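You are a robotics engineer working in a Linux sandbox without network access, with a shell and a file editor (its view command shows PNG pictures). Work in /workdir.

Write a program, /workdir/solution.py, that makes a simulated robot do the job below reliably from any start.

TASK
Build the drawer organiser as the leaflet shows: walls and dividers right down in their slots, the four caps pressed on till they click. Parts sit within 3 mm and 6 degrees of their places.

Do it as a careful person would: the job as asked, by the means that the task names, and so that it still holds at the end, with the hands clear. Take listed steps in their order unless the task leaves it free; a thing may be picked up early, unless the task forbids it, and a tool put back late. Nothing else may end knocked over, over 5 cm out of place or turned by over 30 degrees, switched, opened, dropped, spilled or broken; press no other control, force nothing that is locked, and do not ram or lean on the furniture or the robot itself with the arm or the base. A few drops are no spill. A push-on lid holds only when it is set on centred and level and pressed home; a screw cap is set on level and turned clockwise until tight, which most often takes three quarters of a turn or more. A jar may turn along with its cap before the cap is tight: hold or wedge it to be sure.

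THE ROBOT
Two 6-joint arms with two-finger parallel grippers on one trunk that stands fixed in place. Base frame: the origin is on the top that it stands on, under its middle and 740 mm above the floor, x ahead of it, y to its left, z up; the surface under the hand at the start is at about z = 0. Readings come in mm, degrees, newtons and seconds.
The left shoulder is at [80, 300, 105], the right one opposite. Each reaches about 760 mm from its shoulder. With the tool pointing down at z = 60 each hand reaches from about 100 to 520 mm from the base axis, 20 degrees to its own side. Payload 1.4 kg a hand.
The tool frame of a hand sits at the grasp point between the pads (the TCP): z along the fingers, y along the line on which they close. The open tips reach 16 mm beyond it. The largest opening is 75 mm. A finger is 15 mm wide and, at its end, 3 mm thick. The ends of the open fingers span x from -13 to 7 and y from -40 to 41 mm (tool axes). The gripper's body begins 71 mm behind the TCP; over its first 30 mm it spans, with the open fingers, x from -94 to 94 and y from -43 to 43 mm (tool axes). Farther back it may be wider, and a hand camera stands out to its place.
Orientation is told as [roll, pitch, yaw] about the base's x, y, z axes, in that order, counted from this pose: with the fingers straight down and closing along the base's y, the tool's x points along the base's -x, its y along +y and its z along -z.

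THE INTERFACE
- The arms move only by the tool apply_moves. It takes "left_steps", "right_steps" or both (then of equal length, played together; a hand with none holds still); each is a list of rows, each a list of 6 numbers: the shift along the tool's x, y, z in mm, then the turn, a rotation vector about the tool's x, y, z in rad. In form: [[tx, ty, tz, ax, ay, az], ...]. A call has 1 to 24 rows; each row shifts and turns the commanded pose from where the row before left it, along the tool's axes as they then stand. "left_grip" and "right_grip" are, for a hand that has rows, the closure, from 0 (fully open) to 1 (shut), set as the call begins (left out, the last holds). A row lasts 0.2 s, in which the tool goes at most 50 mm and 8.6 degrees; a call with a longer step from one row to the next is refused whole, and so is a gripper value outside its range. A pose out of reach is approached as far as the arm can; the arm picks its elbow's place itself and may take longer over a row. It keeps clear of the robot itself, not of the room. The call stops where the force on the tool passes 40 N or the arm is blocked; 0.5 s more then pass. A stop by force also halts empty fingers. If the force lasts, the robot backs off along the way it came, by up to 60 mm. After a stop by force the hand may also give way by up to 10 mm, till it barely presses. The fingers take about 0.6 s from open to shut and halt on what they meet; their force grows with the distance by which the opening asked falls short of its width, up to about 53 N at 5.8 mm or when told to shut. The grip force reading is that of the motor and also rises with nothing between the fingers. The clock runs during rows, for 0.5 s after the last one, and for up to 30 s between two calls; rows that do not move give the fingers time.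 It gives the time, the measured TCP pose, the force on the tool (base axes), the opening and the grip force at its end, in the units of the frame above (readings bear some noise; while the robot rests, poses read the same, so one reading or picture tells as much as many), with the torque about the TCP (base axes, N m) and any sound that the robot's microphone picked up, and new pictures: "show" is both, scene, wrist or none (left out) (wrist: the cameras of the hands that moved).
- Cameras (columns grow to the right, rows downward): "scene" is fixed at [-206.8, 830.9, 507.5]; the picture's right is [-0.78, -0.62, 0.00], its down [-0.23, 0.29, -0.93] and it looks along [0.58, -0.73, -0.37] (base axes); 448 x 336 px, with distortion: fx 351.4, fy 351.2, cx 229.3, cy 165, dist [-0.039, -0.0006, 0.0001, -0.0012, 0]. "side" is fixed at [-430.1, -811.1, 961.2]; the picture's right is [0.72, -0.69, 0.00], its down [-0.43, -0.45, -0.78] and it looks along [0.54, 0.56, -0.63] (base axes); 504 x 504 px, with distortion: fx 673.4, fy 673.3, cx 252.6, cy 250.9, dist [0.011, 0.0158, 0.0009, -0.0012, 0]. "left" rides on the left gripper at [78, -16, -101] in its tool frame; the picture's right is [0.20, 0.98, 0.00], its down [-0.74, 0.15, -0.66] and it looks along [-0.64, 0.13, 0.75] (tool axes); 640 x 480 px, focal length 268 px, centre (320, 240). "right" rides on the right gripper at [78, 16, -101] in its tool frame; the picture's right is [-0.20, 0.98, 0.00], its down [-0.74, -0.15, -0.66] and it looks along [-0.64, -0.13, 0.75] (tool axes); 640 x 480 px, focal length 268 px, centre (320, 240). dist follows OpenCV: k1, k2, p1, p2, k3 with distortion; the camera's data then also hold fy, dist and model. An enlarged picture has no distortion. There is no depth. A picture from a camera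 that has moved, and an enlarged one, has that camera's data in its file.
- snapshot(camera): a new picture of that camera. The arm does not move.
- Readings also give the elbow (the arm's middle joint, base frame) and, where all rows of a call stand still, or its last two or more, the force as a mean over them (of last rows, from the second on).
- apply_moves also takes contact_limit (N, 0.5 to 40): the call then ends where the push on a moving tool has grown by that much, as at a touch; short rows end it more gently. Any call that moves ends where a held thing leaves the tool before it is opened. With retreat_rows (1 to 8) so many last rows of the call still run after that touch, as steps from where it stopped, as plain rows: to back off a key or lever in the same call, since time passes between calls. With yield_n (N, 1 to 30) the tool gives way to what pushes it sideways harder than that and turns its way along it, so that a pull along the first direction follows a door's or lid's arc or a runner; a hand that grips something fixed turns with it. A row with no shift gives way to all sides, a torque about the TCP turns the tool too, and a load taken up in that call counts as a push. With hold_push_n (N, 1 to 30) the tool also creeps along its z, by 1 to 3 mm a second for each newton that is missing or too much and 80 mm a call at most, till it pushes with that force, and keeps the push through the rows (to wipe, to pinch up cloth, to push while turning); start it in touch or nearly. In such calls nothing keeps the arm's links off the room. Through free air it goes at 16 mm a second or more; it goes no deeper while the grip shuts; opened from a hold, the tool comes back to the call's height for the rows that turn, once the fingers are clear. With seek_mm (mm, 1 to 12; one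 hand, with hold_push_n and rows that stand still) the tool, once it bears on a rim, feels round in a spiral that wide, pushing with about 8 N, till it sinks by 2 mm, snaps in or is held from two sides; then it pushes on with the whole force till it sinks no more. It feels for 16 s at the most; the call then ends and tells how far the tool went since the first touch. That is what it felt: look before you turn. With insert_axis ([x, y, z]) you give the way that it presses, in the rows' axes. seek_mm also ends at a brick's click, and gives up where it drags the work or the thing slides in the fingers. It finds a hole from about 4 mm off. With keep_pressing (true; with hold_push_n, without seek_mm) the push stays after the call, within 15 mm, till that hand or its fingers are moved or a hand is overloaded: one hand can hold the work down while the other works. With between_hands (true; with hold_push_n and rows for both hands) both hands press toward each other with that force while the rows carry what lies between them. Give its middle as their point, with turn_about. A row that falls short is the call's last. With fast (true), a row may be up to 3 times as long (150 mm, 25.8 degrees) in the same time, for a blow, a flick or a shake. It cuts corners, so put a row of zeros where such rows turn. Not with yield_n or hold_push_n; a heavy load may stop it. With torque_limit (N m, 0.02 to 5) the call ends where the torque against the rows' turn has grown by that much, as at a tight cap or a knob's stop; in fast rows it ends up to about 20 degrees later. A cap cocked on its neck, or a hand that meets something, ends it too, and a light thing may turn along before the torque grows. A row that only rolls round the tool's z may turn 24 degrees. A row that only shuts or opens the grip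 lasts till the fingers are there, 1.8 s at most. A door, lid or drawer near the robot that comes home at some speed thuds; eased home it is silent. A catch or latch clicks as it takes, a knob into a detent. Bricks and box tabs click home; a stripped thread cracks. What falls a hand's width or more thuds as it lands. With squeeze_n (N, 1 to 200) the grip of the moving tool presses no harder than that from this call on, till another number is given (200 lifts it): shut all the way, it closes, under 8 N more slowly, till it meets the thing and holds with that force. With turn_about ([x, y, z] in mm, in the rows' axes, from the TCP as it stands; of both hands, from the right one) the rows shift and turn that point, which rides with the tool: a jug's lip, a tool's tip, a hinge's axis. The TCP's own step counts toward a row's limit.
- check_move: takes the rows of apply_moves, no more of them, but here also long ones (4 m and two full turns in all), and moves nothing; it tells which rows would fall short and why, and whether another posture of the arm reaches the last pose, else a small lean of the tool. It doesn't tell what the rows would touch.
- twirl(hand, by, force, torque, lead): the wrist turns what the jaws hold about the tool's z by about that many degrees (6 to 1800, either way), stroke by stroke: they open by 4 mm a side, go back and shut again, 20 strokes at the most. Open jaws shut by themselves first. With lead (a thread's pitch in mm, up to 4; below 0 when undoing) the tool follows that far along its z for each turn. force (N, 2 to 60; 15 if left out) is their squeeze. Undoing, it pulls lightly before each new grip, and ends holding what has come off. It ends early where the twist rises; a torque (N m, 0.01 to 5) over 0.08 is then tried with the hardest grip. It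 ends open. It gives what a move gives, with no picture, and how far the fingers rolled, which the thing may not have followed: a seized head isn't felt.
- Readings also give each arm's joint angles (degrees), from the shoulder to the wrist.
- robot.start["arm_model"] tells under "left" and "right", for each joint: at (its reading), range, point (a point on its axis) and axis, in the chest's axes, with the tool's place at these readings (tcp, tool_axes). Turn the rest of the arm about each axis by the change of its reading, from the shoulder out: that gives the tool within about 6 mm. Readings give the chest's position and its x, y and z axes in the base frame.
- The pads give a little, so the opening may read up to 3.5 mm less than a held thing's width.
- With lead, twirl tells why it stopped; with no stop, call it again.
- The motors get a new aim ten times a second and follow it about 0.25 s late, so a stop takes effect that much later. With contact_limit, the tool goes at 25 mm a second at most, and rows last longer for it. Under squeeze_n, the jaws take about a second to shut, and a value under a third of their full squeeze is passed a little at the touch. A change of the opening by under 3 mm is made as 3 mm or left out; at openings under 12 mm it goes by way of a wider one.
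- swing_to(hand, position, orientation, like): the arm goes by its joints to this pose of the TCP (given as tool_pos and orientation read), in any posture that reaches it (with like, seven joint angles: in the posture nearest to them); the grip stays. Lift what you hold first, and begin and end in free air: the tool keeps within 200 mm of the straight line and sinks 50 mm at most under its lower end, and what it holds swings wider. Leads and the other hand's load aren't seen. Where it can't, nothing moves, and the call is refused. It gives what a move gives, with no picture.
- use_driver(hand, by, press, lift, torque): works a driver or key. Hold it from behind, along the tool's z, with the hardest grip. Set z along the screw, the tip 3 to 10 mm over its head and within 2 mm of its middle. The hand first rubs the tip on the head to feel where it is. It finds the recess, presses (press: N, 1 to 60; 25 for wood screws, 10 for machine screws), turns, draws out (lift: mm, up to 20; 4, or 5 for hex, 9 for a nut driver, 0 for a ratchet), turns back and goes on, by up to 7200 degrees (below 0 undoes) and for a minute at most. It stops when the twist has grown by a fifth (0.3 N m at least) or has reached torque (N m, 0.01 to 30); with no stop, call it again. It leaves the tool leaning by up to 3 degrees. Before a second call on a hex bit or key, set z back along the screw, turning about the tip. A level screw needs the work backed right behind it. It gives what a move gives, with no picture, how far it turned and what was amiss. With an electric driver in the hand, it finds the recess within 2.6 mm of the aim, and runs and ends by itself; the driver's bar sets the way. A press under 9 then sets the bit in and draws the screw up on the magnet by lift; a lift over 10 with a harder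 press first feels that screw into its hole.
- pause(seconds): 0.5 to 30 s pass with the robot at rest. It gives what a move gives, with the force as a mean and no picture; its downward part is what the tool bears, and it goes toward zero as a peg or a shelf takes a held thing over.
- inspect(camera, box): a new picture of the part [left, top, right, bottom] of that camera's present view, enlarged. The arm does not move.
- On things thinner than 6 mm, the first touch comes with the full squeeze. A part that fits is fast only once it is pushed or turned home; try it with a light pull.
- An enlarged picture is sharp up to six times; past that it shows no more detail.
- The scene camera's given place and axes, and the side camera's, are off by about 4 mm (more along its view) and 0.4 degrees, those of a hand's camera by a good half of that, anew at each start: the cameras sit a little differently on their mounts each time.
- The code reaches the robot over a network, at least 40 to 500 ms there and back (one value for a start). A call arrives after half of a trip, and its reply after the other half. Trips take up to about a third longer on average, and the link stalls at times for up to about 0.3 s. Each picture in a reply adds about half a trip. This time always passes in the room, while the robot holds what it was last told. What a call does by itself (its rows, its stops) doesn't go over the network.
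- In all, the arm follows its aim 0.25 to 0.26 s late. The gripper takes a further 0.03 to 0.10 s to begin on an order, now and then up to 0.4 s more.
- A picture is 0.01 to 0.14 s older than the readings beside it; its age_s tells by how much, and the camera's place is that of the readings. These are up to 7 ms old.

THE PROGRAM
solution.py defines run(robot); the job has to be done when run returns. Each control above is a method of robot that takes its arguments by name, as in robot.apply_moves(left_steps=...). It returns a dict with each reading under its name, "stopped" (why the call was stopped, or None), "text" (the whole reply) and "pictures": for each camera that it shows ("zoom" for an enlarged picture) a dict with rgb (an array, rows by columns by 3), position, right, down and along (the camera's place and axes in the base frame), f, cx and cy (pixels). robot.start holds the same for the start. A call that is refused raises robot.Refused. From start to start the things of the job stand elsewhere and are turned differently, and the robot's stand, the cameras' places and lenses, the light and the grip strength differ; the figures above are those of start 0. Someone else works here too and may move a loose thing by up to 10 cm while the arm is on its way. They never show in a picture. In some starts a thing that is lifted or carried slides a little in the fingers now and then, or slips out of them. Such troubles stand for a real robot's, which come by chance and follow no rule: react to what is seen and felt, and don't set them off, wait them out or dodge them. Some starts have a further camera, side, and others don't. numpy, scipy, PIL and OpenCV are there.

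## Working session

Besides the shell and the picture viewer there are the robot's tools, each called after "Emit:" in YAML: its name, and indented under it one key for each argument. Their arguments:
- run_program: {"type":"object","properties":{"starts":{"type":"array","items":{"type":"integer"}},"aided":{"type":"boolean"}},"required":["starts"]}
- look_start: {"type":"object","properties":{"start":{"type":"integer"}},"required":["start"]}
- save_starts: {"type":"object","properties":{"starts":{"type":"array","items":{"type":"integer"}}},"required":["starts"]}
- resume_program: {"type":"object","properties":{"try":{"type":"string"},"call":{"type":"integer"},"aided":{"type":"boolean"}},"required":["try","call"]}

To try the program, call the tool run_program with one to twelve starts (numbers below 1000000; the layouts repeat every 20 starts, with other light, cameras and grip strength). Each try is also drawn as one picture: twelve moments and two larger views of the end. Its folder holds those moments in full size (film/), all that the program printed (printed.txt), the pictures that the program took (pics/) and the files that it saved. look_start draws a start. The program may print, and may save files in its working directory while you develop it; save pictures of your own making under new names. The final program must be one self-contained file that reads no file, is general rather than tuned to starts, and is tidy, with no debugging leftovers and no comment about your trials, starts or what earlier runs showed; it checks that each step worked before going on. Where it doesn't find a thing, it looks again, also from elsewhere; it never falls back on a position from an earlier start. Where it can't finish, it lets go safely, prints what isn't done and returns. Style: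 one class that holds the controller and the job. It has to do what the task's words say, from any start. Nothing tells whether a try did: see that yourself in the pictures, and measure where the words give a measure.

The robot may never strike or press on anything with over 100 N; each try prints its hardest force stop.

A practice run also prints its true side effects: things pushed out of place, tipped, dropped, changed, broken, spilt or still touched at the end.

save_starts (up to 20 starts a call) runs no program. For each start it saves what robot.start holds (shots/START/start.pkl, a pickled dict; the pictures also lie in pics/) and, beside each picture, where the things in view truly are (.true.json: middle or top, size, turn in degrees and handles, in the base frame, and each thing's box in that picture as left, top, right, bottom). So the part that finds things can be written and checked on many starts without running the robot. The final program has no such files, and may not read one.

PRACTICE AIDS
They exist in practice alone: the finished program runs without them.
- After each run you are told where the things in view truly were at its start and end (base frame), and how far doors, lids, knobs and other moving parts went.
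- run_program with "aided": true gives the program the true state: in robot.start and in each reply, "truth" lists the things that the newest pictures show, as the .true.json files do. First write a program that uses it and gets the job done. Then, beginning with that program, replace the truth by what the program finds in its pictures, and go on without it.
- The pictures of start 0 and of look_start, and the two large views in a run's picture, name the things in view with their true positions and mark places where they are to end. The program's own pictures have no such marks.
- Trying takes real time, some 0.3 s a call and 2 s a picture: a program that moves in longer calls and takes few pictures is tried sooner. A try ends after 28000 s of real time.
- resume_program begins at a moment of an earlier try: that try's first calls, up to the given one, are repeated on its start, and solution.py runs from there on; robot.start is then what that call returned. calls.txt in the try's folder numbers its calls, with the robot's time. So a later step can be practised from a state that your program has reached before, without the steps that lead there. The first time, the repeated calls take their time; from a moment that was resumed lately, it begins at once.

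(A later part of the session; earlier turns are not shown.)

```bash
cd /workdir/dev; wc -l src/*.py *.py; cat build.sh
```

```text
   153 src/a_geometry.py
   185 src/b_shapes.py
   244 src/c_vision.py
   173 src/c_z_find.py
   141 src/d_grasps.py
   160 src/e_state.py
   163 src/f_motion.py
   246 src/g_look.py
   127 src/h_plan.py
    66 src/i_insert.py
   252 src/j_job.py
    30 base0.py
    21 cal1.py
    41 cal2.py
    19 cal3.py
    50 cal4.py
    26 d4.py
    19 d5.py
    21 dbg.py
    38 devkit.py
   171 ex1.py
     6 ex1run.py
    16 ex2run.py
    10 ex3.py
    17 ex4.py
    67 kin.py
     5 main.py
    16 mont.py
    45 off.py
    15 plot.py
     7 summ.py
    22 t.py
    14 t2.py
     7 t3.py
   115 vis.py
  2708 total
#!/bin/bash
# build.sh [extra files appended after devkit]; without arguments: the final program
cd /workdir/dev
if [ $# = 0 ]; then cat src/*.py > ../solution.py; else cat src/*.py devkit.py "$@" > ../solution.py; fi
python3 -m py_compile ../solution.py && wc -l ../solution.py
```

```bash
cd /workdir/dev; cat src/a_geometry.py src/b_shapes.py
```

```text
"""Builds the drawer organiser with two soft arms and their hand cameras.

Lengths are in mm and poses are 4 x 4 matrices; joint angles are in degrees, twists in radians.
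The world frame is the base frame with the table top at z = 0.
"""
from itertools import product
from types import SimpleNamespace as Record

import cv2
import numpy as np
from scipy.linalg import block_diag
from scipy.spatial.transform import Rotation

RAD = np.pi / 180
EYE = np.eye(4)


# ---------------------------------------------------------------------------------------------
# Poses (all of these also take stacks)

def pose(rotation=np.eye(3), position=(0, 0, 0)):
    rotation, position = np.asarray(rotation), np.asarray(position)
    out = np.zeros(np.broadcast_shapes(rotation.shape[:-2], position.shape[:-1]) + (4, 4))
    out[..., :3, :3], out[..., :3, 3], out[..., 3, 3] = rotation, position, 1
    return out


def shift(x=0, y=0, z=0):
    return pose(position=np.stack(np.broadcast_arrays(x, y, z), -1))


def turn(axis, degrees):
    angle = np.radians(degrees)
    i, j = {"x": (1, 2), "y": (2, 0), "z": (0, 1)}[axis]
    out = np.tile(EYE, np.shape(angle) + (1, 1))
    out[..., i, i] = out[..., j, j] = np.cos(angle)
    out[..., j, i], out[..., i, j] = np.sin(angle), -np.sin(angle)
    return out


def inverse(T):
    back = np.swapaxes(T[..., :3, :3], -1, -2)
    return pose(back, -(back @ T[..., :3, 3:])[..., 0])


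def carry(T, points):
    return points @ np.swapaxes(T[..., :3, :3], -1, -2) + T[..., None, :3, 3]


def twist(step, centre=np.zeros(3)):
    """The motion that turns by step[3:] about centre and shifts it by step[:3]."""
    step = np.asarray(step, float)
    rotation = Rotation.from_rotvec(step[..., 3:]).as_matrix()
    return pose(rotation, centre + step[..., :3] - (rotation @ centre[..., None])[..., 0])


def untwist(T, centre=np.zeros(3)):
    return np.concatenate([T[..., :3, :3] @ centre + T[..., :3, 3] - centre,
                           Rotation.from_matrix(T[..., :3, :3]).as_rotvec()], -1)


def screws(frame, centre):
    """Columns: the twists about centre for 1 mm along and 1 degree about each axis of frame."""
    axes = frame[:3, :3]
    return np.block([[axes, np.cross(axes.T, centre - frame[:3, 3]).T * RAD],
                     [0 * axes, axes * RAD]])


def angle_between(A, B):
    cosine = ((A[..., :3, :3] * B[..., :3, :3]).sum((-1, -2)) - 1) / 2
    return np.degrees(np.arccos(np.clip(cosine, -1, 1)))


def norm(vectors):
    return np.sqrt((vectors * vectors).sum(-1))


# ---------------------------------------------------------------------------------------------
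# The arm

SIDE = {"left": 1, "right": -1}
OTHER = {"left": "right", "right": "left"}
DOWN = turn("y", 180)
UPPER_ARM, FOREARM, WRIST, ELBOW_BEND = 264.0, 252.3, 74.0, 13.76
TCP = np.array([44.0, 0, 166.3])
JOINT_AXES = [2, 1, 1, 1, 0, 2]
JOINT_LOW = np.array([-140, -88, 2, -88, -88, -118])
JOINT_HIGH = np.array([140, 118, 175, 88, 88, 118])
STIFFNESS = np.array([80, 80, 80, 10, 10, 10]) * RAD  # N m per degree
FRICTION = .2  # degrees by which a joint trails its command

# One arm's calibration: joint offsets, sag under the hand's weight, backlash, a local rest
# that fades as the joints travel, the camera's mount, and the arm's foot.
OFFSET, SAG, PLAY, LOCAL, MOUNT, FOOT = (slice(i, i + 6) for i in range(0, 36, 6))
ARM_DOUBT = np.array([1.2, .6, .8, 2.5, 2, 3, .01, .5, .4, 1.5, 2.2, .3,
                      .1, .03, .03, .04, .04, .08, .04, .04, .05, .08, .08, .08,
                      1.5, 1.5, 4, .25, .25, .25, 4, 4, 5, .7, .9, .01])
CAMERA = {hand: pose(Rotation.from_matrix([[.2029 * s, -.7386, -.6429], [.9792, .153 * s, .1332 * s],
                                           [0, -.6566, .7543]]).as_matrix(), (78, -16 * s, -101))
          for hand, s in SIDE.items()}


def links(hand, joints):
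    """The frames of the six joints and of the tool."""
    a, b, c, d, e, f = np.moveaxis(np.asarray(joints, float), -1, 0)
    frames = [shift(60, 300 * SIDE[hand], 105) @ turn("z", a)]
    for step in (shift(20) @ turn("y", b), shift(z=UPPER_ARM) @ turn("y", c - ELBOW_BEND),
                 shift(z=FOREARM) @ turn("y", d + ELBOW_BEND - 180),
                 shift(z=-WRIST) @ turn("x", e), turn("z", f), DOWN @ shift(*TCP)):
        frames.append(frames[-1] @ step)
    return frames


def solve_joints(hand, tool):
    """The joint angles that put the tool there; NaN beyond the arm's length."""
    wrist = tool[..., :3, 3] - tool[..., :3, :3] @ TCP - [60, 300 * SIDE[hand], 105]
    swing = np.arctan2(wrist[..., 1], wrist[..., 0])
    rest = turn("z", -swing / RAD) @ tool @ DOWN
    pitch = np.arctan2(rest[..., 0, 2], rest[..., 2, 2])
    lean = np.arcsin(np.clip(-rest[..., 1, 2], -1, 1))
    roll = np.arctan2(rest[..., 1, 0], rest[..., 1, 1])
    out = norm(wrist[..., :2]) - 20 + WRIST * np.sin(pitch)
    up = wrist[..., 2] + WRIST * np.cos(pitch)
    cosine = (out ** 2 + up ** 2 - UPPER_ARM ** 2 - FOREARM ** 2) / (2 * UPPER_ARM * FOREARM)
    elbow = np.arccos(np.where(np.abs(cosine) < .97, cosine, np.nan))
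    shoulder = np.arctan2(out, up) - np.arctan2(FOREARM * np.sin(elbow),
                                                UPPER_ARM + FOREARM * np.cos(elbow))
    joints = np.stack([swing, shoulder, elbow, pitch + np.pi - shoulder - elbow, lean, roll], -1)
    return joints / RAD + [0, 0, ELBOW_BEND, -ELBOW_BEND, 0, 0]


def joint_room(joints):
    return np.nan_to_num(np.minimum(joints - JOINT_LOW, JOINT_HIGH - joints).min(-1), nan=-99)


def jacobian(frames, centre):
    """Columns: the twists about centre for one degree of each joint."""
    return np.array([screws(frame, centre)[:, 3 + axis]
                     for frame, axis in zip(frames, JOINT_AXES)]).T


def weight_levers(hand, joints):
    """How far the hand's weight acts from each joint's axis, in metres."""
    frames = links(hand, joints)
    weight = (frames[-1] @ [-40, 0, -110, 1])[..., :3]
    return np.stack([np.cross(frame[..., :3, axis], frame[..., :3, 3] - weight)[..., 2]
                     for frame, axis in zip(frames, JOINT_AXES)], -1) / 1000


def tool_reading(reply, hand):
    rotation = Rotation.from_euler("xyz", reply[hand + "_orientation"], degrees=True)
    return pose(rotation.as_matrix(), reply[hand + "_tool_pos"]) @ DOWN


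# ---------------------------------------------------------------------------------------------
# Shapes: edges to match in pictures, and boxes that hide things and must not be hit

def square(half_x, half_y, z, x=0, y=0):
    return [(x + a * half_x, y + b * half_y, z) for a, b in ((1, 1), (-1, 1), (-1, -1), (1, -1))]


def loft(*loops):
    """The edges of closed loops and of the bars that join each loop to the next."""
    rims = [(loop[i - 1], loop[i]) for loop in loops for i in range(len(loop))]
    return rims + [bar for a, b in zip(loops, loops[1:]) for bar in zip(a, b)]


def make_shape(edges, boxes, spacing, solids=None, normals=None):
    """solids are fewer boxes, for collisions. A rounded shape, whose edges have normals, is
    matched by its outline alone."""
    points, directions, owners = [], [], []
    for index, (a, b) in enumerate(np.array(edges, float)):
        length = norm(b - a)
        if length > 2.5:
            count = max(2, round(length / spacing))
            points.append(a + np.outer((np.arange(count) + .75) / (count + .5), b - a))
            directions.append(np.tile((b - a) / length, (count, 1)))
            owners += [index] * count
    boxes = np.array(boxes, float)
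    normals = np.zeros((len(edges), 3)) if normals is None else np.array(normals)
    low, high = boxes[:, 0].min(0), boxes[:, 1].max(0)
    return Record(edges=np.array(edges, float), points=np.vstack(points), boxes=boxes,
                  directions=np.vstack(directions), owners=np.array(owners), normals=normals[owners],
                  middle=(low + high) / 2, radius=norm(high - low) / 2, sight=None,
                  solids=boxes if solids is None else np.array(solids, float))


def bottom_shape():
    edges = loft(square(135, 100, 0), square(135, 100, 12))
    for x, y, _ in square(123, 88, 0):
        edges += loft(square(6.3, 6.3, 12, x, y)) * 2
    return make_shape(edges, [[(-135, -100, 0), (135, 100, 12)]], 4)


def post_shape():
    """Grooves face +x and +y; z = 0 is the shoulder over the peg."""
    g = 3.3
    outline = [(-12, -12), (12, -12), (12, -g), (6, -g), (6, g), (12, g),
               (12, 12), (g, 12), (g, 6), (-g, 6), (-g, 12), (-12, 12)]
    edges = (loft(*([(x, y, z) for x, y in outline] for z in (0, 55))) + loft(square(4.2, 4.2, 55))
             + loft(square(6, 6, 0), square(6, 6, -7.5), square(4.5, 4.5, -9)))
    return make_shape(edges, [[(-12, -12, 0), (12, -g, 55)], [(-12, -12, 0), (-g, 12, 55)],
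                              [(g, g, 0), (12, 12, 55)], [(-6, -6, -7.5), (6, 6, 55)],
                              [(-4.5, -4.5, -9), (4.5, 4.5, 0)]], 2.5,
                      [[(-12, -12, 0), (12, 12, 55)], [(-6, -6, -9), (6, 6, 0)]])


def cap_shape(r=1.4, tip=3.1, taper=1.5):
    edges = loft(square(4, 4, 0), square(4, 4, taper - 8), square(tip, tip, -8))
    normals = [np.zeros(3)] * len(edges)
    for a, b in np.array(loft(square(12 - r, 12 - r, r), square(12 - r, 12 - r, 9 - r))):
        first, second = (np.sign(a - [0, 0, 4.5]) * np.eye(3))[a == b]
        for angle in np.radians([9, 33, 57, 81]):
            normals.append(np.cos(angle) * first + np.sin(angle) * second)
            edges.append((a + (r - .15) * normals[-1], b + (r - .15) * normals[-1]))
    return make_shape(edges, [[(-11.4, -11.4, .6), (11.4, 11.4, 8.4)], [(-4, -4, taper - 8), (4, 4, 1)],
                              [(-tip, -tip, -8), (tip, tip, 0)]], 3,
                      [[(-12, -12, 0), (12, 12, 9)], [(-4, -4, -8), (4, 4, 0)]], normals)


def panel_shape(length, foot, top_notches=(), low_notches=()):
    """A 6 mm board along x with eased edges; its lower half is foot long."""
    def notch(x, z, way):
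        return [(x + a * way, z - b * way) for a, b in
                ((4.9, 0), (3.4, 1.5), (3.4, 27.5), (-3.4, 27.5), (-3.4, 1.5), (-4.9, 0))]

    def half(end, notches):
        stops = [-end, *(x + side for x in notches for side in (-3.4, 3.4)), end]
        return zip(stops[::2], stops[1::2])

    face, end = 2.88, [(foot / 2 - 1.5, 0), (foot / 2, 1.5)]
    end += [(foot / 2, 27.5), (length / 2, 27.5)] * (length > foot) + [(length / 2, 55)]
    outline = ([p for x in low_notches for p in notch(x, 0, -1)] + end
               + [p for x in top_notches[::-1] for p in notch(x, 55, 1)]
               + [(-x, z) for x, z in end[::-1]])
    boxes = ([[(a, -face, 0), (b, face, 28)] for a, b in half(foot / 2, low_notches)]
             + [[(a, -face, 27.5), (b, face, 55)] for a, b in half(length / 2, top_notches)])
    return make_shape(loft(*([(x, y, z) for x, z in outline] for y in (-face, face))), boxes, 4,
                      [[(-length / 2, -3, 0), (length / 2, 3, 55)]])


def joined(pieces):
    """One shape from (shape, pose) pairs that are square to each other."""
    edges = np.vstack([carry(T, shape.edges) for shape, T in pieces if not shape.normals.any()])
    boxes = np.vstack([np.sort(carry(T, shape.boxes), 1) for shape, T in pieces])
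    solids = np.vstack([np.sort(carry(T, shape.solids), 1) for shape, T in pieces])
    return make_shape(edges, boxes, 4, solids)


def block_shape(*boxes):
    edges = [edge for (a, b, c), (d, e, f) in boxes for edge in loft(
        *(square((d - a) / 2, (e - b) / 2, z, (a + d) / 2, (b + e) / 2) for z in (c, f)))]
    return make_shape(edges, boxes, 5)


def rack_shape(half_width, front, back, rows, holders, strips=()):
    """A board with pairs of holders for rows of panels, and strips for posts and caps."""
    return block_shape([(-half_width, front, 0), (half_width, back, 9)],
                       *([(x - 8, y + side - 3.5, 9), (x + 8, y + side + 3.5, 21)]
                         for x in (-holders, holders) for y in rows for side in (-7, 7)),
                       *([(-112, y - 13, 9), (112, y + 13, 18)] for y in strips))


def blocked(origins, targets, boxes):
    """Whether one of the boxes lies between each origin and its target."""
    way = targets - origins
    scale = 1 / np.where(np.abs(way) < 1e-9, 1e-9, way)[..., None, :]
    a = (boxes[:, 0] + .1 - origins[..., None, :]) * scale
    b = (boxes[:, 1] - .1 - origins[..., None, :]) * scale
    enter, leave = np.minimum(a, b).max(-1), np.maximum(a, b).min(-1)
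    return ((enter < leave) & (enter < 1) & (leave > 0)).any(-1)


def in_sight(shape, index, eyes):
    """Whether these edge points show from the eyes, given in the shape's frame."""
    rays = shape.points[index] - eyes
    facing, along = (np.abs((rays * axis[index]).sum(-1)) / norm(rays)
                     for axis in (shape.normals, shape.directions))
    return ((facing < .21) & (along < .97)
            & ~blocked(eyes, eyes + rays * (2 if shape.normals.any() else 1), shape.boxes))


def sphere_points(count):
    z = 1 - (2 * np.arange(count) + 1) / count
    angle = np.arange(count) * np.pi * (3 - 5 ** .5)
    return np.c_[np.sqrt(1 - z * z) * np.cos(angle), np.sqrt(1 - z * z) * np.sin(angle), z]


COMPASS = sphere_points(300)


def sight_table(shape):
    """A thinned set of the shape's edge points, and which of them show from each COMPASS way."""
    if shape.sight is None:
        pick = np.random.default_rng(0).permutation(len(shape.points))[:400 if shape.normals.any() else 240]
        eyes = shape.middle + COMPASS * max(250, 2 * shape.radius)
        shows = in_sight(shape, pick, eyes[:, None])
        shape.sight = np.float32(shape.points[pick]), np.float32(shape.directions[pick]), shows
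    return shape.sight


BAYS = (-70.2, -16, 45.8)
SHAPES = {"bottom": bottom_shape(), "post": post_shape(), "cap": cap_shape(),
          "long wall": panel_shape(233, 233, BAYS), "short wall": panel_shape(163, 163, (0,)),
          "long divider": panel_shape(252, 239, BAYS),
          "cross divider": panel_shape(182, 169, (), (0,))}

# The two racks, each with the panels that it is loaded with.
RACKS = [(rack_shape(132, -78, 211, (-46, 0, 46), 102, (111, 176)),
          [(kind, shift(0, y, 9.3)) for kind, y in zip(2 * ["long wall"] + ["long divider"], (-46, 0, 46))]),
         (rack_shape(114, -119, 119, (-96, -48, 0, 48, 96), 57),
          [(kind, shift(0, y, 9.3)) for kind, y in zip(2 * ["short wall"] + 3 * ["cross divider"],
                                                       (96, 48, 0, -48, -96))])]

# The leaflet's leaning face, and the stand as a whole; both from the middle of its foot.
SHEET = make_shape(loft([(x, y * .4695, y * .883) for x, y, _ in square(212.5, 152.5, 0, 0, 152.5)]),
                   [[(-212, 0, 0), (212, 1, 1)]], 8)
STAND = block_shape(*([(-215, y * .4695 - 3, 0), (215, 200, y * .883 + 10)] for y in range(0, 305, 12)))

# Each kind's places in the bottom's frame, and the turns that leave it as it is.
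CORNERS = [shift(x, y, 12) @ turn("z", 180 + 90 * i) for i, (x, y, _) in enumerate(square(123, 88, 0))]
PLACES = {"post": CORNERS,
          "long wall": [shift(0, y, 12) for y in (-88, 88)],
          "short wall": [shift(x, 0, 12) @ turn("z", 90) for x in (-123, 123)],
          "long divider": [shift(0, 0, 12)],
          "cross divider": [shift(x, 0, 12) @ turn("z", 90) for x in BAYS],
          "cap": [shift(z=55) @ corner for corner in CORNERS]}
ALIKE = {kind: turn("z", np.arange(0, 360, step)) for kind, step in (
    ("post", 360), ("long wall", 360), ("short wall", 180), ("long divider", 360),
    ("cross divider", 180), ("cap", 90))}
SMALL = ("post", "cap")
STEPS = (("post",), ("long wall", "short wall"), ("long divider",), ("cross divider",), ("cap",))

# The heights over its seat at which a part has to find a mouth, and its lowest points.
MOUTHS = {"post": (9,), "cap": (8,), "long wall": (55,), "short wall": (55,),
          "long divider": (55, 27.5), "cross divider": (55, 27.5)}
FEET = {kind: np.array([(0, 0, -MOUTHS[kind][0])] if kind in SMALL else
                       [(x, 0, 0) for x in SHAPES[kind].solids[0, :, 0]]) for kind in PLACES}
```

```bash
cd /workdir/dev; cat src/c_vision.py src/c_z_find.py
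```

```text
# ---------------------------------------------------------------------------------------------
# Matching shapes to pictures

FINGER_HULL = np.array([(x, thickness * outer, z) for outer in (0, 1) for x, z, thickness in (
    (5.5, 16, 3), (-7, 16, 3), (6.5, -10, 8), (-31, -10, 8), (-45, -25, 13), (6.5, -52, 24),
    (-70, -52, 24), (6.5, -68, 27))])


def make_view(picture, camera, hand, opening, tint=None):
    """A hand camera's picture. free masks the gripper out; between does so for what it holds.
    tint is the table's chroma in this camera."""
    image = cv2.GaussianBlur(np.float32(picture["rgb"]), (0, 0), .8)
    view = Record(image=image, focal=picture["f"], pose=CAMERA[hand], hand=hand, tint=tint,
                  distances=None, gold=None,
                  centre=np.array([picture["cx"], picture["cy"]]) - .5,
                  free=np.zeros(image.shape[:2], np.uint8))
    zoom = view.focal / 268
    view.free[2:-2, 2:-2] = 1
    near, far = (project(view, (FINGER_HULL + [0, opening / 2, 0]) * [1, side * SIDE[hand], 1])[0]
                 for side in (-1, 1))
    body = np.array(square(225, 100, 0, 0, 200))[:, :2] * zoom + view.centre
    for outline in (body, near, far):
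        view.between = view.free.copy()
        hull = cv2.convexHull(np.int32(outline))
        cv2.fillPoly(view.free, [hull], 0)
        cv2.polylines(view.free, [hull], True, 0, int(4 + 6 * zoom))
    view.pose = camera
    return view


def mask_out(view, spheres, limit):
    """Masks the spheres that are nearer than limit."""
    pixels, depths = project(view, spheres[:, :3])
    for pixel, depth, radius in zip(pixels, depths, spheres[:, 3]):
        if 1.5 * radius < depth < limit and norm(pixel - view.centre) < 3 * view.focal:
            for mask in (view.free, view.between):
                cv2.circle(mask, np.int32(pixel).tolist(), int((radius + 1) * view.focal / depth), 0, -1)


def of_held(view):
    return Record(**{**vars(view), "free": view.between, "distances": None, "gold": None})


def project(view, points):
    local = (points - view.pose[:3, 3]) @ view.pose[:3, :3]
    depth = np.maximum(local[..., 2], 1)
    return local[..., :2] / depth[..., None] * view.focal + view.centre, depth


def on_level(view, pixels, z):
    """Where the rays through these pixels meet the level z."""
    flat = (np.asarray(pixels, float) - view.centre) / view.focal
    rays = np.concatenate([flat, np.ones_like(flat[..., :1])], -1) @ view.pose[:3, :3].T
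    return view.pose[:3, 3] + rays * (z - view.pose[2, 3]) / np.minimum(rays[..., 2:], -1e-3)


def pixel_index(view, columns, rows):
    height, width = view.free.shape
    return (np.clip(rows + .5, 0, height - 1).astype(np.int32) * width
            + np.clip(columns + .5, 0, width - 1).astype(np.int32))


def look_up(view, layer, points):
    pixels = project(view, points)[0]
    return layer.ravel()[pixel_index(view, pixels[..., 0], pixels[..., 1])]


def edge_distances(view):
    """For eight directions, each pixel's distance to the next edge that runs that way."""
    if view.distances is None:
        dx, dy = (cv2.Sobel(view.image, cv2.CV_32F, *order) / 8 for order in ((1, 0), (0, 1)))
        xx, xy, yy = (cv2.GaussianBlur((a * b).sum(2), (0, 0), .7)
                      for a, b in ((dx, dx), (dx, dy), (dy, dy)))
        across, size = np.arctan2(2 * xy, xx - yy) / 2, np.hypot(2 * xy, xx - yy) ** .5
        crest = cv2.Canny(np.int16(100 * size * np.cos(across)), np.int16(100 * size * np.sin(across)),
                          1, 1, L2gradient=True) > 0
        contrast = size / (view.image.mean(2) + 30)
        crest &= (contrast > max(.015, 2.5 * np.median(contrast))) & (view.free > 0)
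        way = across / np.pi * 8 + 4
        view.distances = np.stack([np.uint8(np.minimum(255, 4 * cv2.distanceTransform(
            np.uint8(~(crest & (np.abs((way - k + 4) % 8 - 4) < 1))), cv2.DIST_L2, 3)))
            for k in range(8)]).ravel()
    return view.distances


def support(views, shape, poses, slack):
    """For each pose, the share of the shape's edges that lie within about slack mm of an edge."""
    points, directions, shows = sight_table(shape)
    hits = count = 0
    for view in views:
        local = np.float32(inverse(view.pose) @ poses)
        eye = inverse(local)[:, :3, 3] - shape.middle
        seen = shows[(eye @ COMPASS.T).argmax(1)]
        which, point = np.nonzero(seen)
        x, y, z = ((local[:, k, :3] @ points.T + local[:, k, 3:])[seen] for k in range(3))
        dx, dy, dz = ((local[:, k, :3] @ directions.T)[seen] for k in range(3))
        z = np.maximum(z, 1)
        x, y, focal = x / z, y / z, float(view.focal)
        way = np.rint(np.arctan2(dy - y * dz, dx - x * dz) * (8 / np.pi)).astype(np.int32) & 7
        index = pixel_index(view, x * focal + float(view.centre[0]), y * focal + float(view.centre[1]))
        miss = edge_distances(view)[way * view.free.size + index] / np.maximum(5, 4 * slack * focal / z)
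        free = view.free.ravel()[index]
        hits = hits + np.bincount(which, free / (1 + miss * miss), len(poses))
        count = count + np.bincount(which, .15 + .85 * free, len(poses))
    return hits / count


def climb(score, poses, middle, spread, slack, keep=12, brood=60, rounds=6):
    """Improves the best poses by random steps that shrink; returns them, best first."""
    random = np.random.default_rng(0)
    poses = poses[np.argsort(-score(poses, slack))[:keep]]
    for shrink in .62 ** np.arange(rounds):
        steps = random.normal(size=(len(poses), brood, spread.shape[1])) @ spread.T * shrink
        steps[:, 0] = 0
        centres = pose(position=carry(poses, middle[None]))
        trials = (centres @ twist(steps.reshape(-1, 6)).reshape(-1, brood, 4, 4)
                  @ inverse(centres) @ poses[:, None])
        scores = score(trials.reshape(-1, 4, 4), slack * shrink).reshape(-1, brood)
        poses, scores = trials[np.arange(len(poses)), scores.argmax(1)], scores.max(1)
    order = np.argsort(-scores)
    return poses[order], scores[order]


def visible_edges(view, shape, T, others=()):
    """Indices of the shape's edge points that the view shows."""
    points = carry(T, shape.points)
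    index = np.flatnonzero(look_up(view, view.free, points))
    eye = view.pose[None, :3, 3]
    index = index[in_sight(shape, index, carry(inverse(T), eye))]
    for other, where in others:
        back = inverse(where)
        index = index[~blocked(carry(back, eye), carry(back, points[index]), other.boxes)]
    return index


def edge_offsets(view, pixels, normals, reach):
    """Looks along each normal for edges; returns their offsets and how clear they are."""
    steps = np.arange(-reach - 2, reach + 3)
    along = np.c_[normals[:, 1], -normals[:, 0]][:, None, None] * np.arange(-2, 3)[:, None]
    grid = np.float32(pixels[:, None, None] + steps[:, None, None] * normals[:, None, None] + along)
    patch = cv2.remap(view.image, grid.reshape(len(pixels), -1, 2), None, cv2.INTER_LINEAR,
                      borderMode=cv2.BORDER_REPLICATE).reshape(len(pixels), -1, 5, 3)
    profile = patch.mean(2)
    slope = norm(profile[:, 2:] - profile[:, :-2]) / 2
    before, here, after = slope[:, :-2], slope[:, 1:-1], slope[:, 2:]
    peak = np.clip((before - after) / (2 * np.minimum(before - 2 * here + after, -1e-6)), -.5, .5)
    slant = norm(patch[:, 2:-2, 4] - patch[:, 2:-2, 0]) / 4
    contrast = np.maximum(here - 1.5 * slant, 0) / (profile[:, 2:-2].mean(2) + 30)
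    clear = contrast ** 2 / (contrast ** 2 + .02 ** 2)
    return steps[2:-2] + peak, np.where((here > before) & (here >= after), clear, 0)


def refine(views, shape, T, spread, others=(), reaches=(6, 4, 3, 2, 2)):
    """Fits the pose to the edges; spread's columns are the expected twists about its middle."""
    start, middle = T, carry(T, shape.middle[None])[0]
    state = np.zeros(spread.shape[1])
    shown = [(view, visible_edges(view, shape, T, others)) for view in views]
    for reach in reaches:
        information, pull, hits, count = np.zeros((6, 6)), np.zeros(6), 0, 0
        for view, index in shown:
            if len(index) < 3:
                continue
            points = carry(T, shape.points[index])
            pixels, depth = project(view, points)
            along = project(view, points + .1 * shape.directions[index] @ T[:3, :3].T)[0] - pixels
            normals = np.c_[-along[:, 1], along[:, 0]] / (norm(along)[:, None] + 1e-9)
            offsets, weights = edge_offsets(view, pixels, normals, reach)
            near = 1 / (1 + (offsets / (.35 * reach)) ** 2)
            best = np.arange(len(index)), (weights * near).argmax(1)
            offsets, weights, near = offsets[best], weights[best], near[best]
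            planes = np.c_[normals * view.focal, -(normals * (pixels - view.centre)).sum(1)]
            rows = planes @ view.pose[:3, :3].T / depth[:, None]
            rows = np.c_[rows, np.cross(points - middle - spread[:3] @ state, rows)]
            # The points of one edge share an error of about 0.1 mm.
            trust, owners = weights * near ** 2, shape.owners[index]
            trust /= 1 + np.bincount(owners, trust)[owners] * (.1 * view.focal / depth) ** 2
            information += rows.T @ (rows * trust[:, None])
            pull += rows.T @ (trust * offsets)
            hits += (weights * (np.abs(offsets) < 1.2)).sum()
            count += len(index)
        state += np.linalg.solve(spread.T @ information @ spread + np.eye(len(state)),
                                 spread.T @ pull - state)
        T = twist(spread @ state, middle) @ start
    return Record(pose=T, quality=hits / max(count, 1), count=count, information=information,
                  strain=norm(state))


def locate(views, shape, T, spread, others=()):
    """Like refine, after a search over all of the spread."""
    middle = carry(T, shape.middle[None])[0]
    size = norm(norm(spread[:3])) + .6 * shape.radius * norm(norm(spread[3:]))
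    steps = np.random.default_rng(0).normal(size=(int(np.clip(300 * size, 300, 4000)), spread.shape[1]))
    poses, _ = climb(lambda poses, slack: support(views, shape, poses, slack),
                     twist(steps @ spread.T, middle) @ T, shape.middle, spread / 2, size / 4,
                     rounds=5 if size < 6 else 8)
    fits = [refine(views, shape, start, spread, others) for start in (T, poses[0])]
    return max(fits, key=lambda fit: fit.quality)


def doubts(x, y, z, roll, pitch, yaw, frame=EYE):
    """A spread from the doubts, in mm and degrees, along and about the axes of frame."""
    return block_diag(frame[:3, :3], frame[:3, :3] * RAD) * [x, y, z, roll, pitch, yaw]


def chroma(view):
    """Log brightness, blueness and greenness."""
    red, green, blue = np.moveaxis(np.log(view.image + 8), 2, 0)
    return np.dstack([green, blue - red, 2 * green - red - blue])


def table_colours(view):
    ground = on_level(view, np.dstack(np.meshgrid(range(0, 640, 4), range(0, 480, 4))), 0)
    return chroma(view)[::4, ::4][(view.free[::4, ::4] > 0)
                                  & (np.abs(ground[..., :2] - [350, 0]) < [250, 500]).all(-1)]


def goldness(view):
    _, blue, green = np.moveaxis(chroma(view) - view.tint, 2, 0)
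    gold = np.float32(np.clip((green - blue / 2 - .15) / .45, 0, 1))
    return cv2.morphologyEx(gold, cv2.MORPH_CLOSE, cv2.getStructuringElement(cv2.MORPH_ELLIPSE, (7, 7)))


def showing(view, kind):
    """The view in which this kind is matched: caps are glossy, so only their colour is used."""
    if kind != "cap":
        return view
    if view.gold is None:
        view.gold = Record(**{**vars(view), "image": np.dstack([100 + 20 * goldness(view)] * 3),
                              "distances": None})
    view.gold.pose = view.pose
    return view.gold


def cover(views, layers, points, poses):
    """For each pose, the mean of the views' layers where the points fall."""
    points = carry(np.float32(poses), np.float32(points))
    return np.mean([look_up(view, layer, points).mean(-1) for view, layer in zip(views, layers)], 0)


def soften(view, mask, blur):
    """The mask as a smooth layer that is undecided where the view shows nothing."""
    return cv2.GaussianBlur(np.float32(np.where(view.free, mask, .5)), (0, 0), blur)



# ---------------------------------------------------------------------------------------------
# Finding things

TABLE = np.array([(130, -620), (680, 620)])


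def on_table(count, random):
    """Random upright poses all over the table."""
    return shift(*random.uniform(*TABLE, (count, 2)).T) @ turn("z", random.uniform(-180, 180, count))


def in_batches(score, poses, *arguments):
    return np.concatenate([score(poses[i:i + 4000], *arguments) for i in range(0, len(poses), 4000)])


def panel_colour(view):
    """Where the view shows wood that is darker and warmer than the table's."""
    bright, blue, _ = np.moveaxis(chroma(view) - view.tint, 2, 0)
    return (blue < -.13) | ((bright < -.45) & (blue < .1))


def find_rack(views, rack, load, room, random):
    """The fit of a loaded rack, wherever the room is free."""
    shape = joined([(rack, EYE)] + [(SHAPES[kind], T) for kind, T in load])
    tops = shape.points[shape.points[:, 2] > 60]
    tops = tops[random.choice(len(tops), 50)] - [0, 0, 4]
    layers = [soften(view, panel_colour(view), 3) for view in views]
    poses = on_table(120000, random)
    poses = poses[clearance(room, poses, np.array([(0, 0, 30, 50)]), False) > 0]
    colour = in_batches(lambda poses: cover(views, layers, tops, poses), poses)
    poses, _ = climb(lambda poses, slack: support(views, shape, poses, slack),
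                     poses[np.argsort(-colour)[:4000]], shape.middle, doubts(12, 12, 0, 0, 0, 3), 6, 24, 40)
    moves = np.array([shift(x, y) @ turn("z", yaw) for x, y, yaw in product(
        (-30, 0, 30), (-94, -47, 0, 47, 94), (0, 180))])
    poses, _ = climb(lambda poses, slack: support(views, shape, poses, slack), poses[0] @ moves,
                     shape.middle, doubts(8, 2, 0, 0, 0, .5, poses[0]), 4, 30, 30)
    # Walls are yellower than dividers, which tells which way round the second rack stands.
    tones = [soften(view, .5 + (chroma(view) - view.tint)[..., 2], 1) for view in views]
    first, last = (cover(views, tones, np.linspace((-70, 0, 50), (70, 0, 50), 20), poses[:1] @ T)[0]
                   for _, T in (load[0], load[-1]))
    flip = turn("z", 180 * (first < last and load[0][0] == "short wall"))
    return refine(views, shape, poses[0] @ flip, doubts(2, 2, .5, .2, .2, .5))


def find_leaflet(views, random):
    """The pose of the leaflet's stand, or None."""
    def paper(view):
        bright, blue, _ = np.moveaxis(chroma(view) - view.tint, 2, 0)
        return cv2.blur(np.float32((blue > .17) & (bright > -.12)), (9, 9)) > .25

    layers = [soften(view, paper(view), 4) for view in views]
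    middle = SHEET.points.mean(0)
    inside, outside = (middle + (SHEET.points[::3] - middle) * scale for scale in (.92, 1.1))

    def score(poses, _=0):
        return cover(views, layers, inside, poses) - cover(views, layers, outside, poses)

    poses = shift(60) @ on_table(20000, random)
    poses, scores = climb(score, poses[np.argsort(-in_batches(score, poses))[:20]], middle,
                          doubts(25, 25, 0, 0, 0, 8), 0)
    if scores[0] > .1:
        return locate(views, SHEET, poses[0], doubts(15, 5, .5, .2, .2, 2, poses[0])).pose
    return None


def own_colour(view, kind):
    """Where the view shows the colour of a post or of a cap."""
    if kind == "cap":
        return goldness(view) > .6
    bright, blue, _ = np.moveaxis(chroma(view) - view.tint, 2, 0)
    return (bright < -.4) & (blue - .4 * bright > .36) & (blue > -.12)


def find_spots(views, kind, room):
    """Where the views agree on this kind's colour outside the room's solids; best first."""
    heights = (8, 16, 26, 38, 50) if kind == "post" else (5, 12, 18, 24)
    grid = np.float32(np.stack(np.meshgrid(*(np.arange(*ends, 5) for ends in TABLE.T), heights), -1))
    points = grid.reshape(-1, 3)
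    votes, voters = np.zeros((2, len(points)))
    for view in views:
        layer = cv2.blur(np.float32(own_colour(view, kind)), (5, 5))
        free = look_up(view, view.free, points)
        votes, voters = votes + free * look_up(view, layer, points), voters + free
    index = np.flatnonzero((votes > 1.2) & (votes > .3 * voters))
    index = index[clearance(room, pose(position=points[index]), np.zeros((1, 4)), False) > 0]
    points, voters = points[index], voters[index]
    for view in views:
        voters -= hidden(room, view.pose[None, :3, 3], points) * look_up(view, view.free, points)
    share = np.minimum(votes[index], voters) / (voters + .5)
    spots = []
    while len(points) and len(spots) < 12:
        near = norm(points[:, None] - points) < 12 if len(points) < 3000 else np.eye(len(points), dtype=bool)
        best = (near @ (share ** 4)).argmax()
        if share[near[best]].max() < .5:
            break
        spots.append(np.average(points[near[best]], 0, share[near[best]] ** 4))
        keep = norm(points - spots[-1]) > (30 if kind == "post" else 20)
        points, share = points[keep], share[keep]
    return spots


def likeness(views, kind):
    """A score for poses of a post or cap, from its edges and from its colour."""
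    shape, shown = SHAPES[kind], [showing(view, kind) for view in views]
    layers = [soften(view, own_colour(view, kind), view.focal / 150) for view in views]
    low, high = shape.solids[0]
    body = np.array(list(product(*np.linspace(low + 1.5, high - 1.5, 3).T)) + [(0, 0, -5)] * 3)

    def score(poses, slack):
        sunk = np.maximum(-3 - carry(poses, body)[..., 2].min(1), 0)
        return (support(shown, shape, poses, slack) / (1 + sunk / 5)
                * np.maximum(cover(views, layers, body, poses) - .3, .01))
    return score


def mean_pose(poses, middle):
    centre = carry(poses[0], middle[None])[0]
    return twist(untwist(poses @ inverse(poses[0]), centre).mean(0), centre) @ poses[0]


def find_small(views, kind, centre, doubt, others, random):
    """The fit of a post or cap that lies anyhow within about doubt of centre.
    margin tells how much more speaks for it than for any other way of lying there."""
    shape, count = SHAPES[kind], 5000
    faces = np.array([EYE, turn("x", 90), turn("x", 90), turn("x", 180)])[random.integers(4, size=count)]
    turns = np.vstack([turn("z", random.uniform(0, 360, count)) @ faces
                       @ turn("z", 90 * random.integers(4, size=count)),
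                       pose(Rotation.random(count, random_state=random).as_matrix())])
    poses = (pose(position=centre + random.normal(size=(2 * count, 3)) * doubt) @ turns
             @ shift(*-shape.middle))
    score = likeness(views, kind)
    poses, _ = climb(score, poses, shape.middle, doubts(4, 4, 4, 12, 12, 12), 5, 60, 40, 3)
    poses, _ = climb(score, poses, shape.middle, doubts(2, 2, 2, 6, 6, 6), 2.5, 12, 60, 4)
    body = shape.solids[0].mean(0)
    ways = np.array([shift(*body) @ turn("x", over) @ turn("z", yaw) @ shift(*-body)
                     for over, yaw in product((0, 180), (0, 90, 180, 270))])
    poses, _ = climb(score, (poses[:4, None] @ ways).reshape(-1, 4, 4), shape.middle,
                     doubts(2, 2, 2, 3, 3, 3), 2, 32, 40, 5)
    best = max((judge(views, kind, T, others) for T in poses[:3]), key=lambda fit: fit.evidence)
    fits = [best] + [judge(views, kind, best.pose @ way, others)
                     for way in (ways[1:] if kind == "post" else ways[4:5])]
    fits.sort(key=lambda fit: -fit.evidence)
    fits[0].margin = fits[0].evidence - fits[1].evidence
    fits[0].colour = score(fits[0].pose[None], 1e3)[0] + .3
    return fits[0]


def peg_evidence(view, T):
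    """How much it speaks for a cap's pose that its near face looks smooth, or shows the peg."""
    eye = carry(inverse(T), view.pose[None, :3, 3])[0]
    facing = (eye[2] - 4.5) / norm(eye)
    face = np.array(list(product(np.arange(-6, 6.1), np.arange(-6, 6.1), [9 * (facing > 0)])))
    points, shown = carry(T, face), showing(view, "cap")
    gold = look_up(view, shown.image[..., 0] * view.free, points) > 108
    if abs(facing) < .45 or gold.mean() < .97:
        return 0
    pixels = np.float32(project(view, points)[0]).reshape(13, 13, 2)
    patch = np.log(cv2.remap(view.image[..., 1], pixels, None, cv2.INTER_LINEAR) + 8)
    rough = np.std(patch - cv2.GaussianBlur(patch, (0, 0), 2.5))
    return 20 * np.clip(np.log(rough / .04 + 1e-3), -1, 1) * -np.sign(facing)


def judge(views, kind, T, others):
    """Fits the pose to all views, and then to each, since they may disagree a little."""
    shape, shown = SHAPES[kind], [showing(view, kind) for view in views]
    T = refine(shown, shape, T, doubts(1.5, 1.5, 1.5, 2, 2, 2), others, (8, 5, 3)).pose
    fits = [refine([view], shape, T, doubts(1, 1, 1, .5, .5, .5), others, (6, 4, 2, 2)) for view in shown]
    hits, count = sum(fit.quality * fit.count for fit in fits), sum(fit.count for fit in fits)
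    peg = sum(peg_evidence(view, fit.pose) for view, fit in zip(views, fits)) if kind == "cap" else 0
    return Record(pose=mean_pose(np.array([fit.pose for fit in fits]), shape.middle),
                  quality=hits / max(count, 1), count=count, evidence=hits - .3 * count + peg)
```

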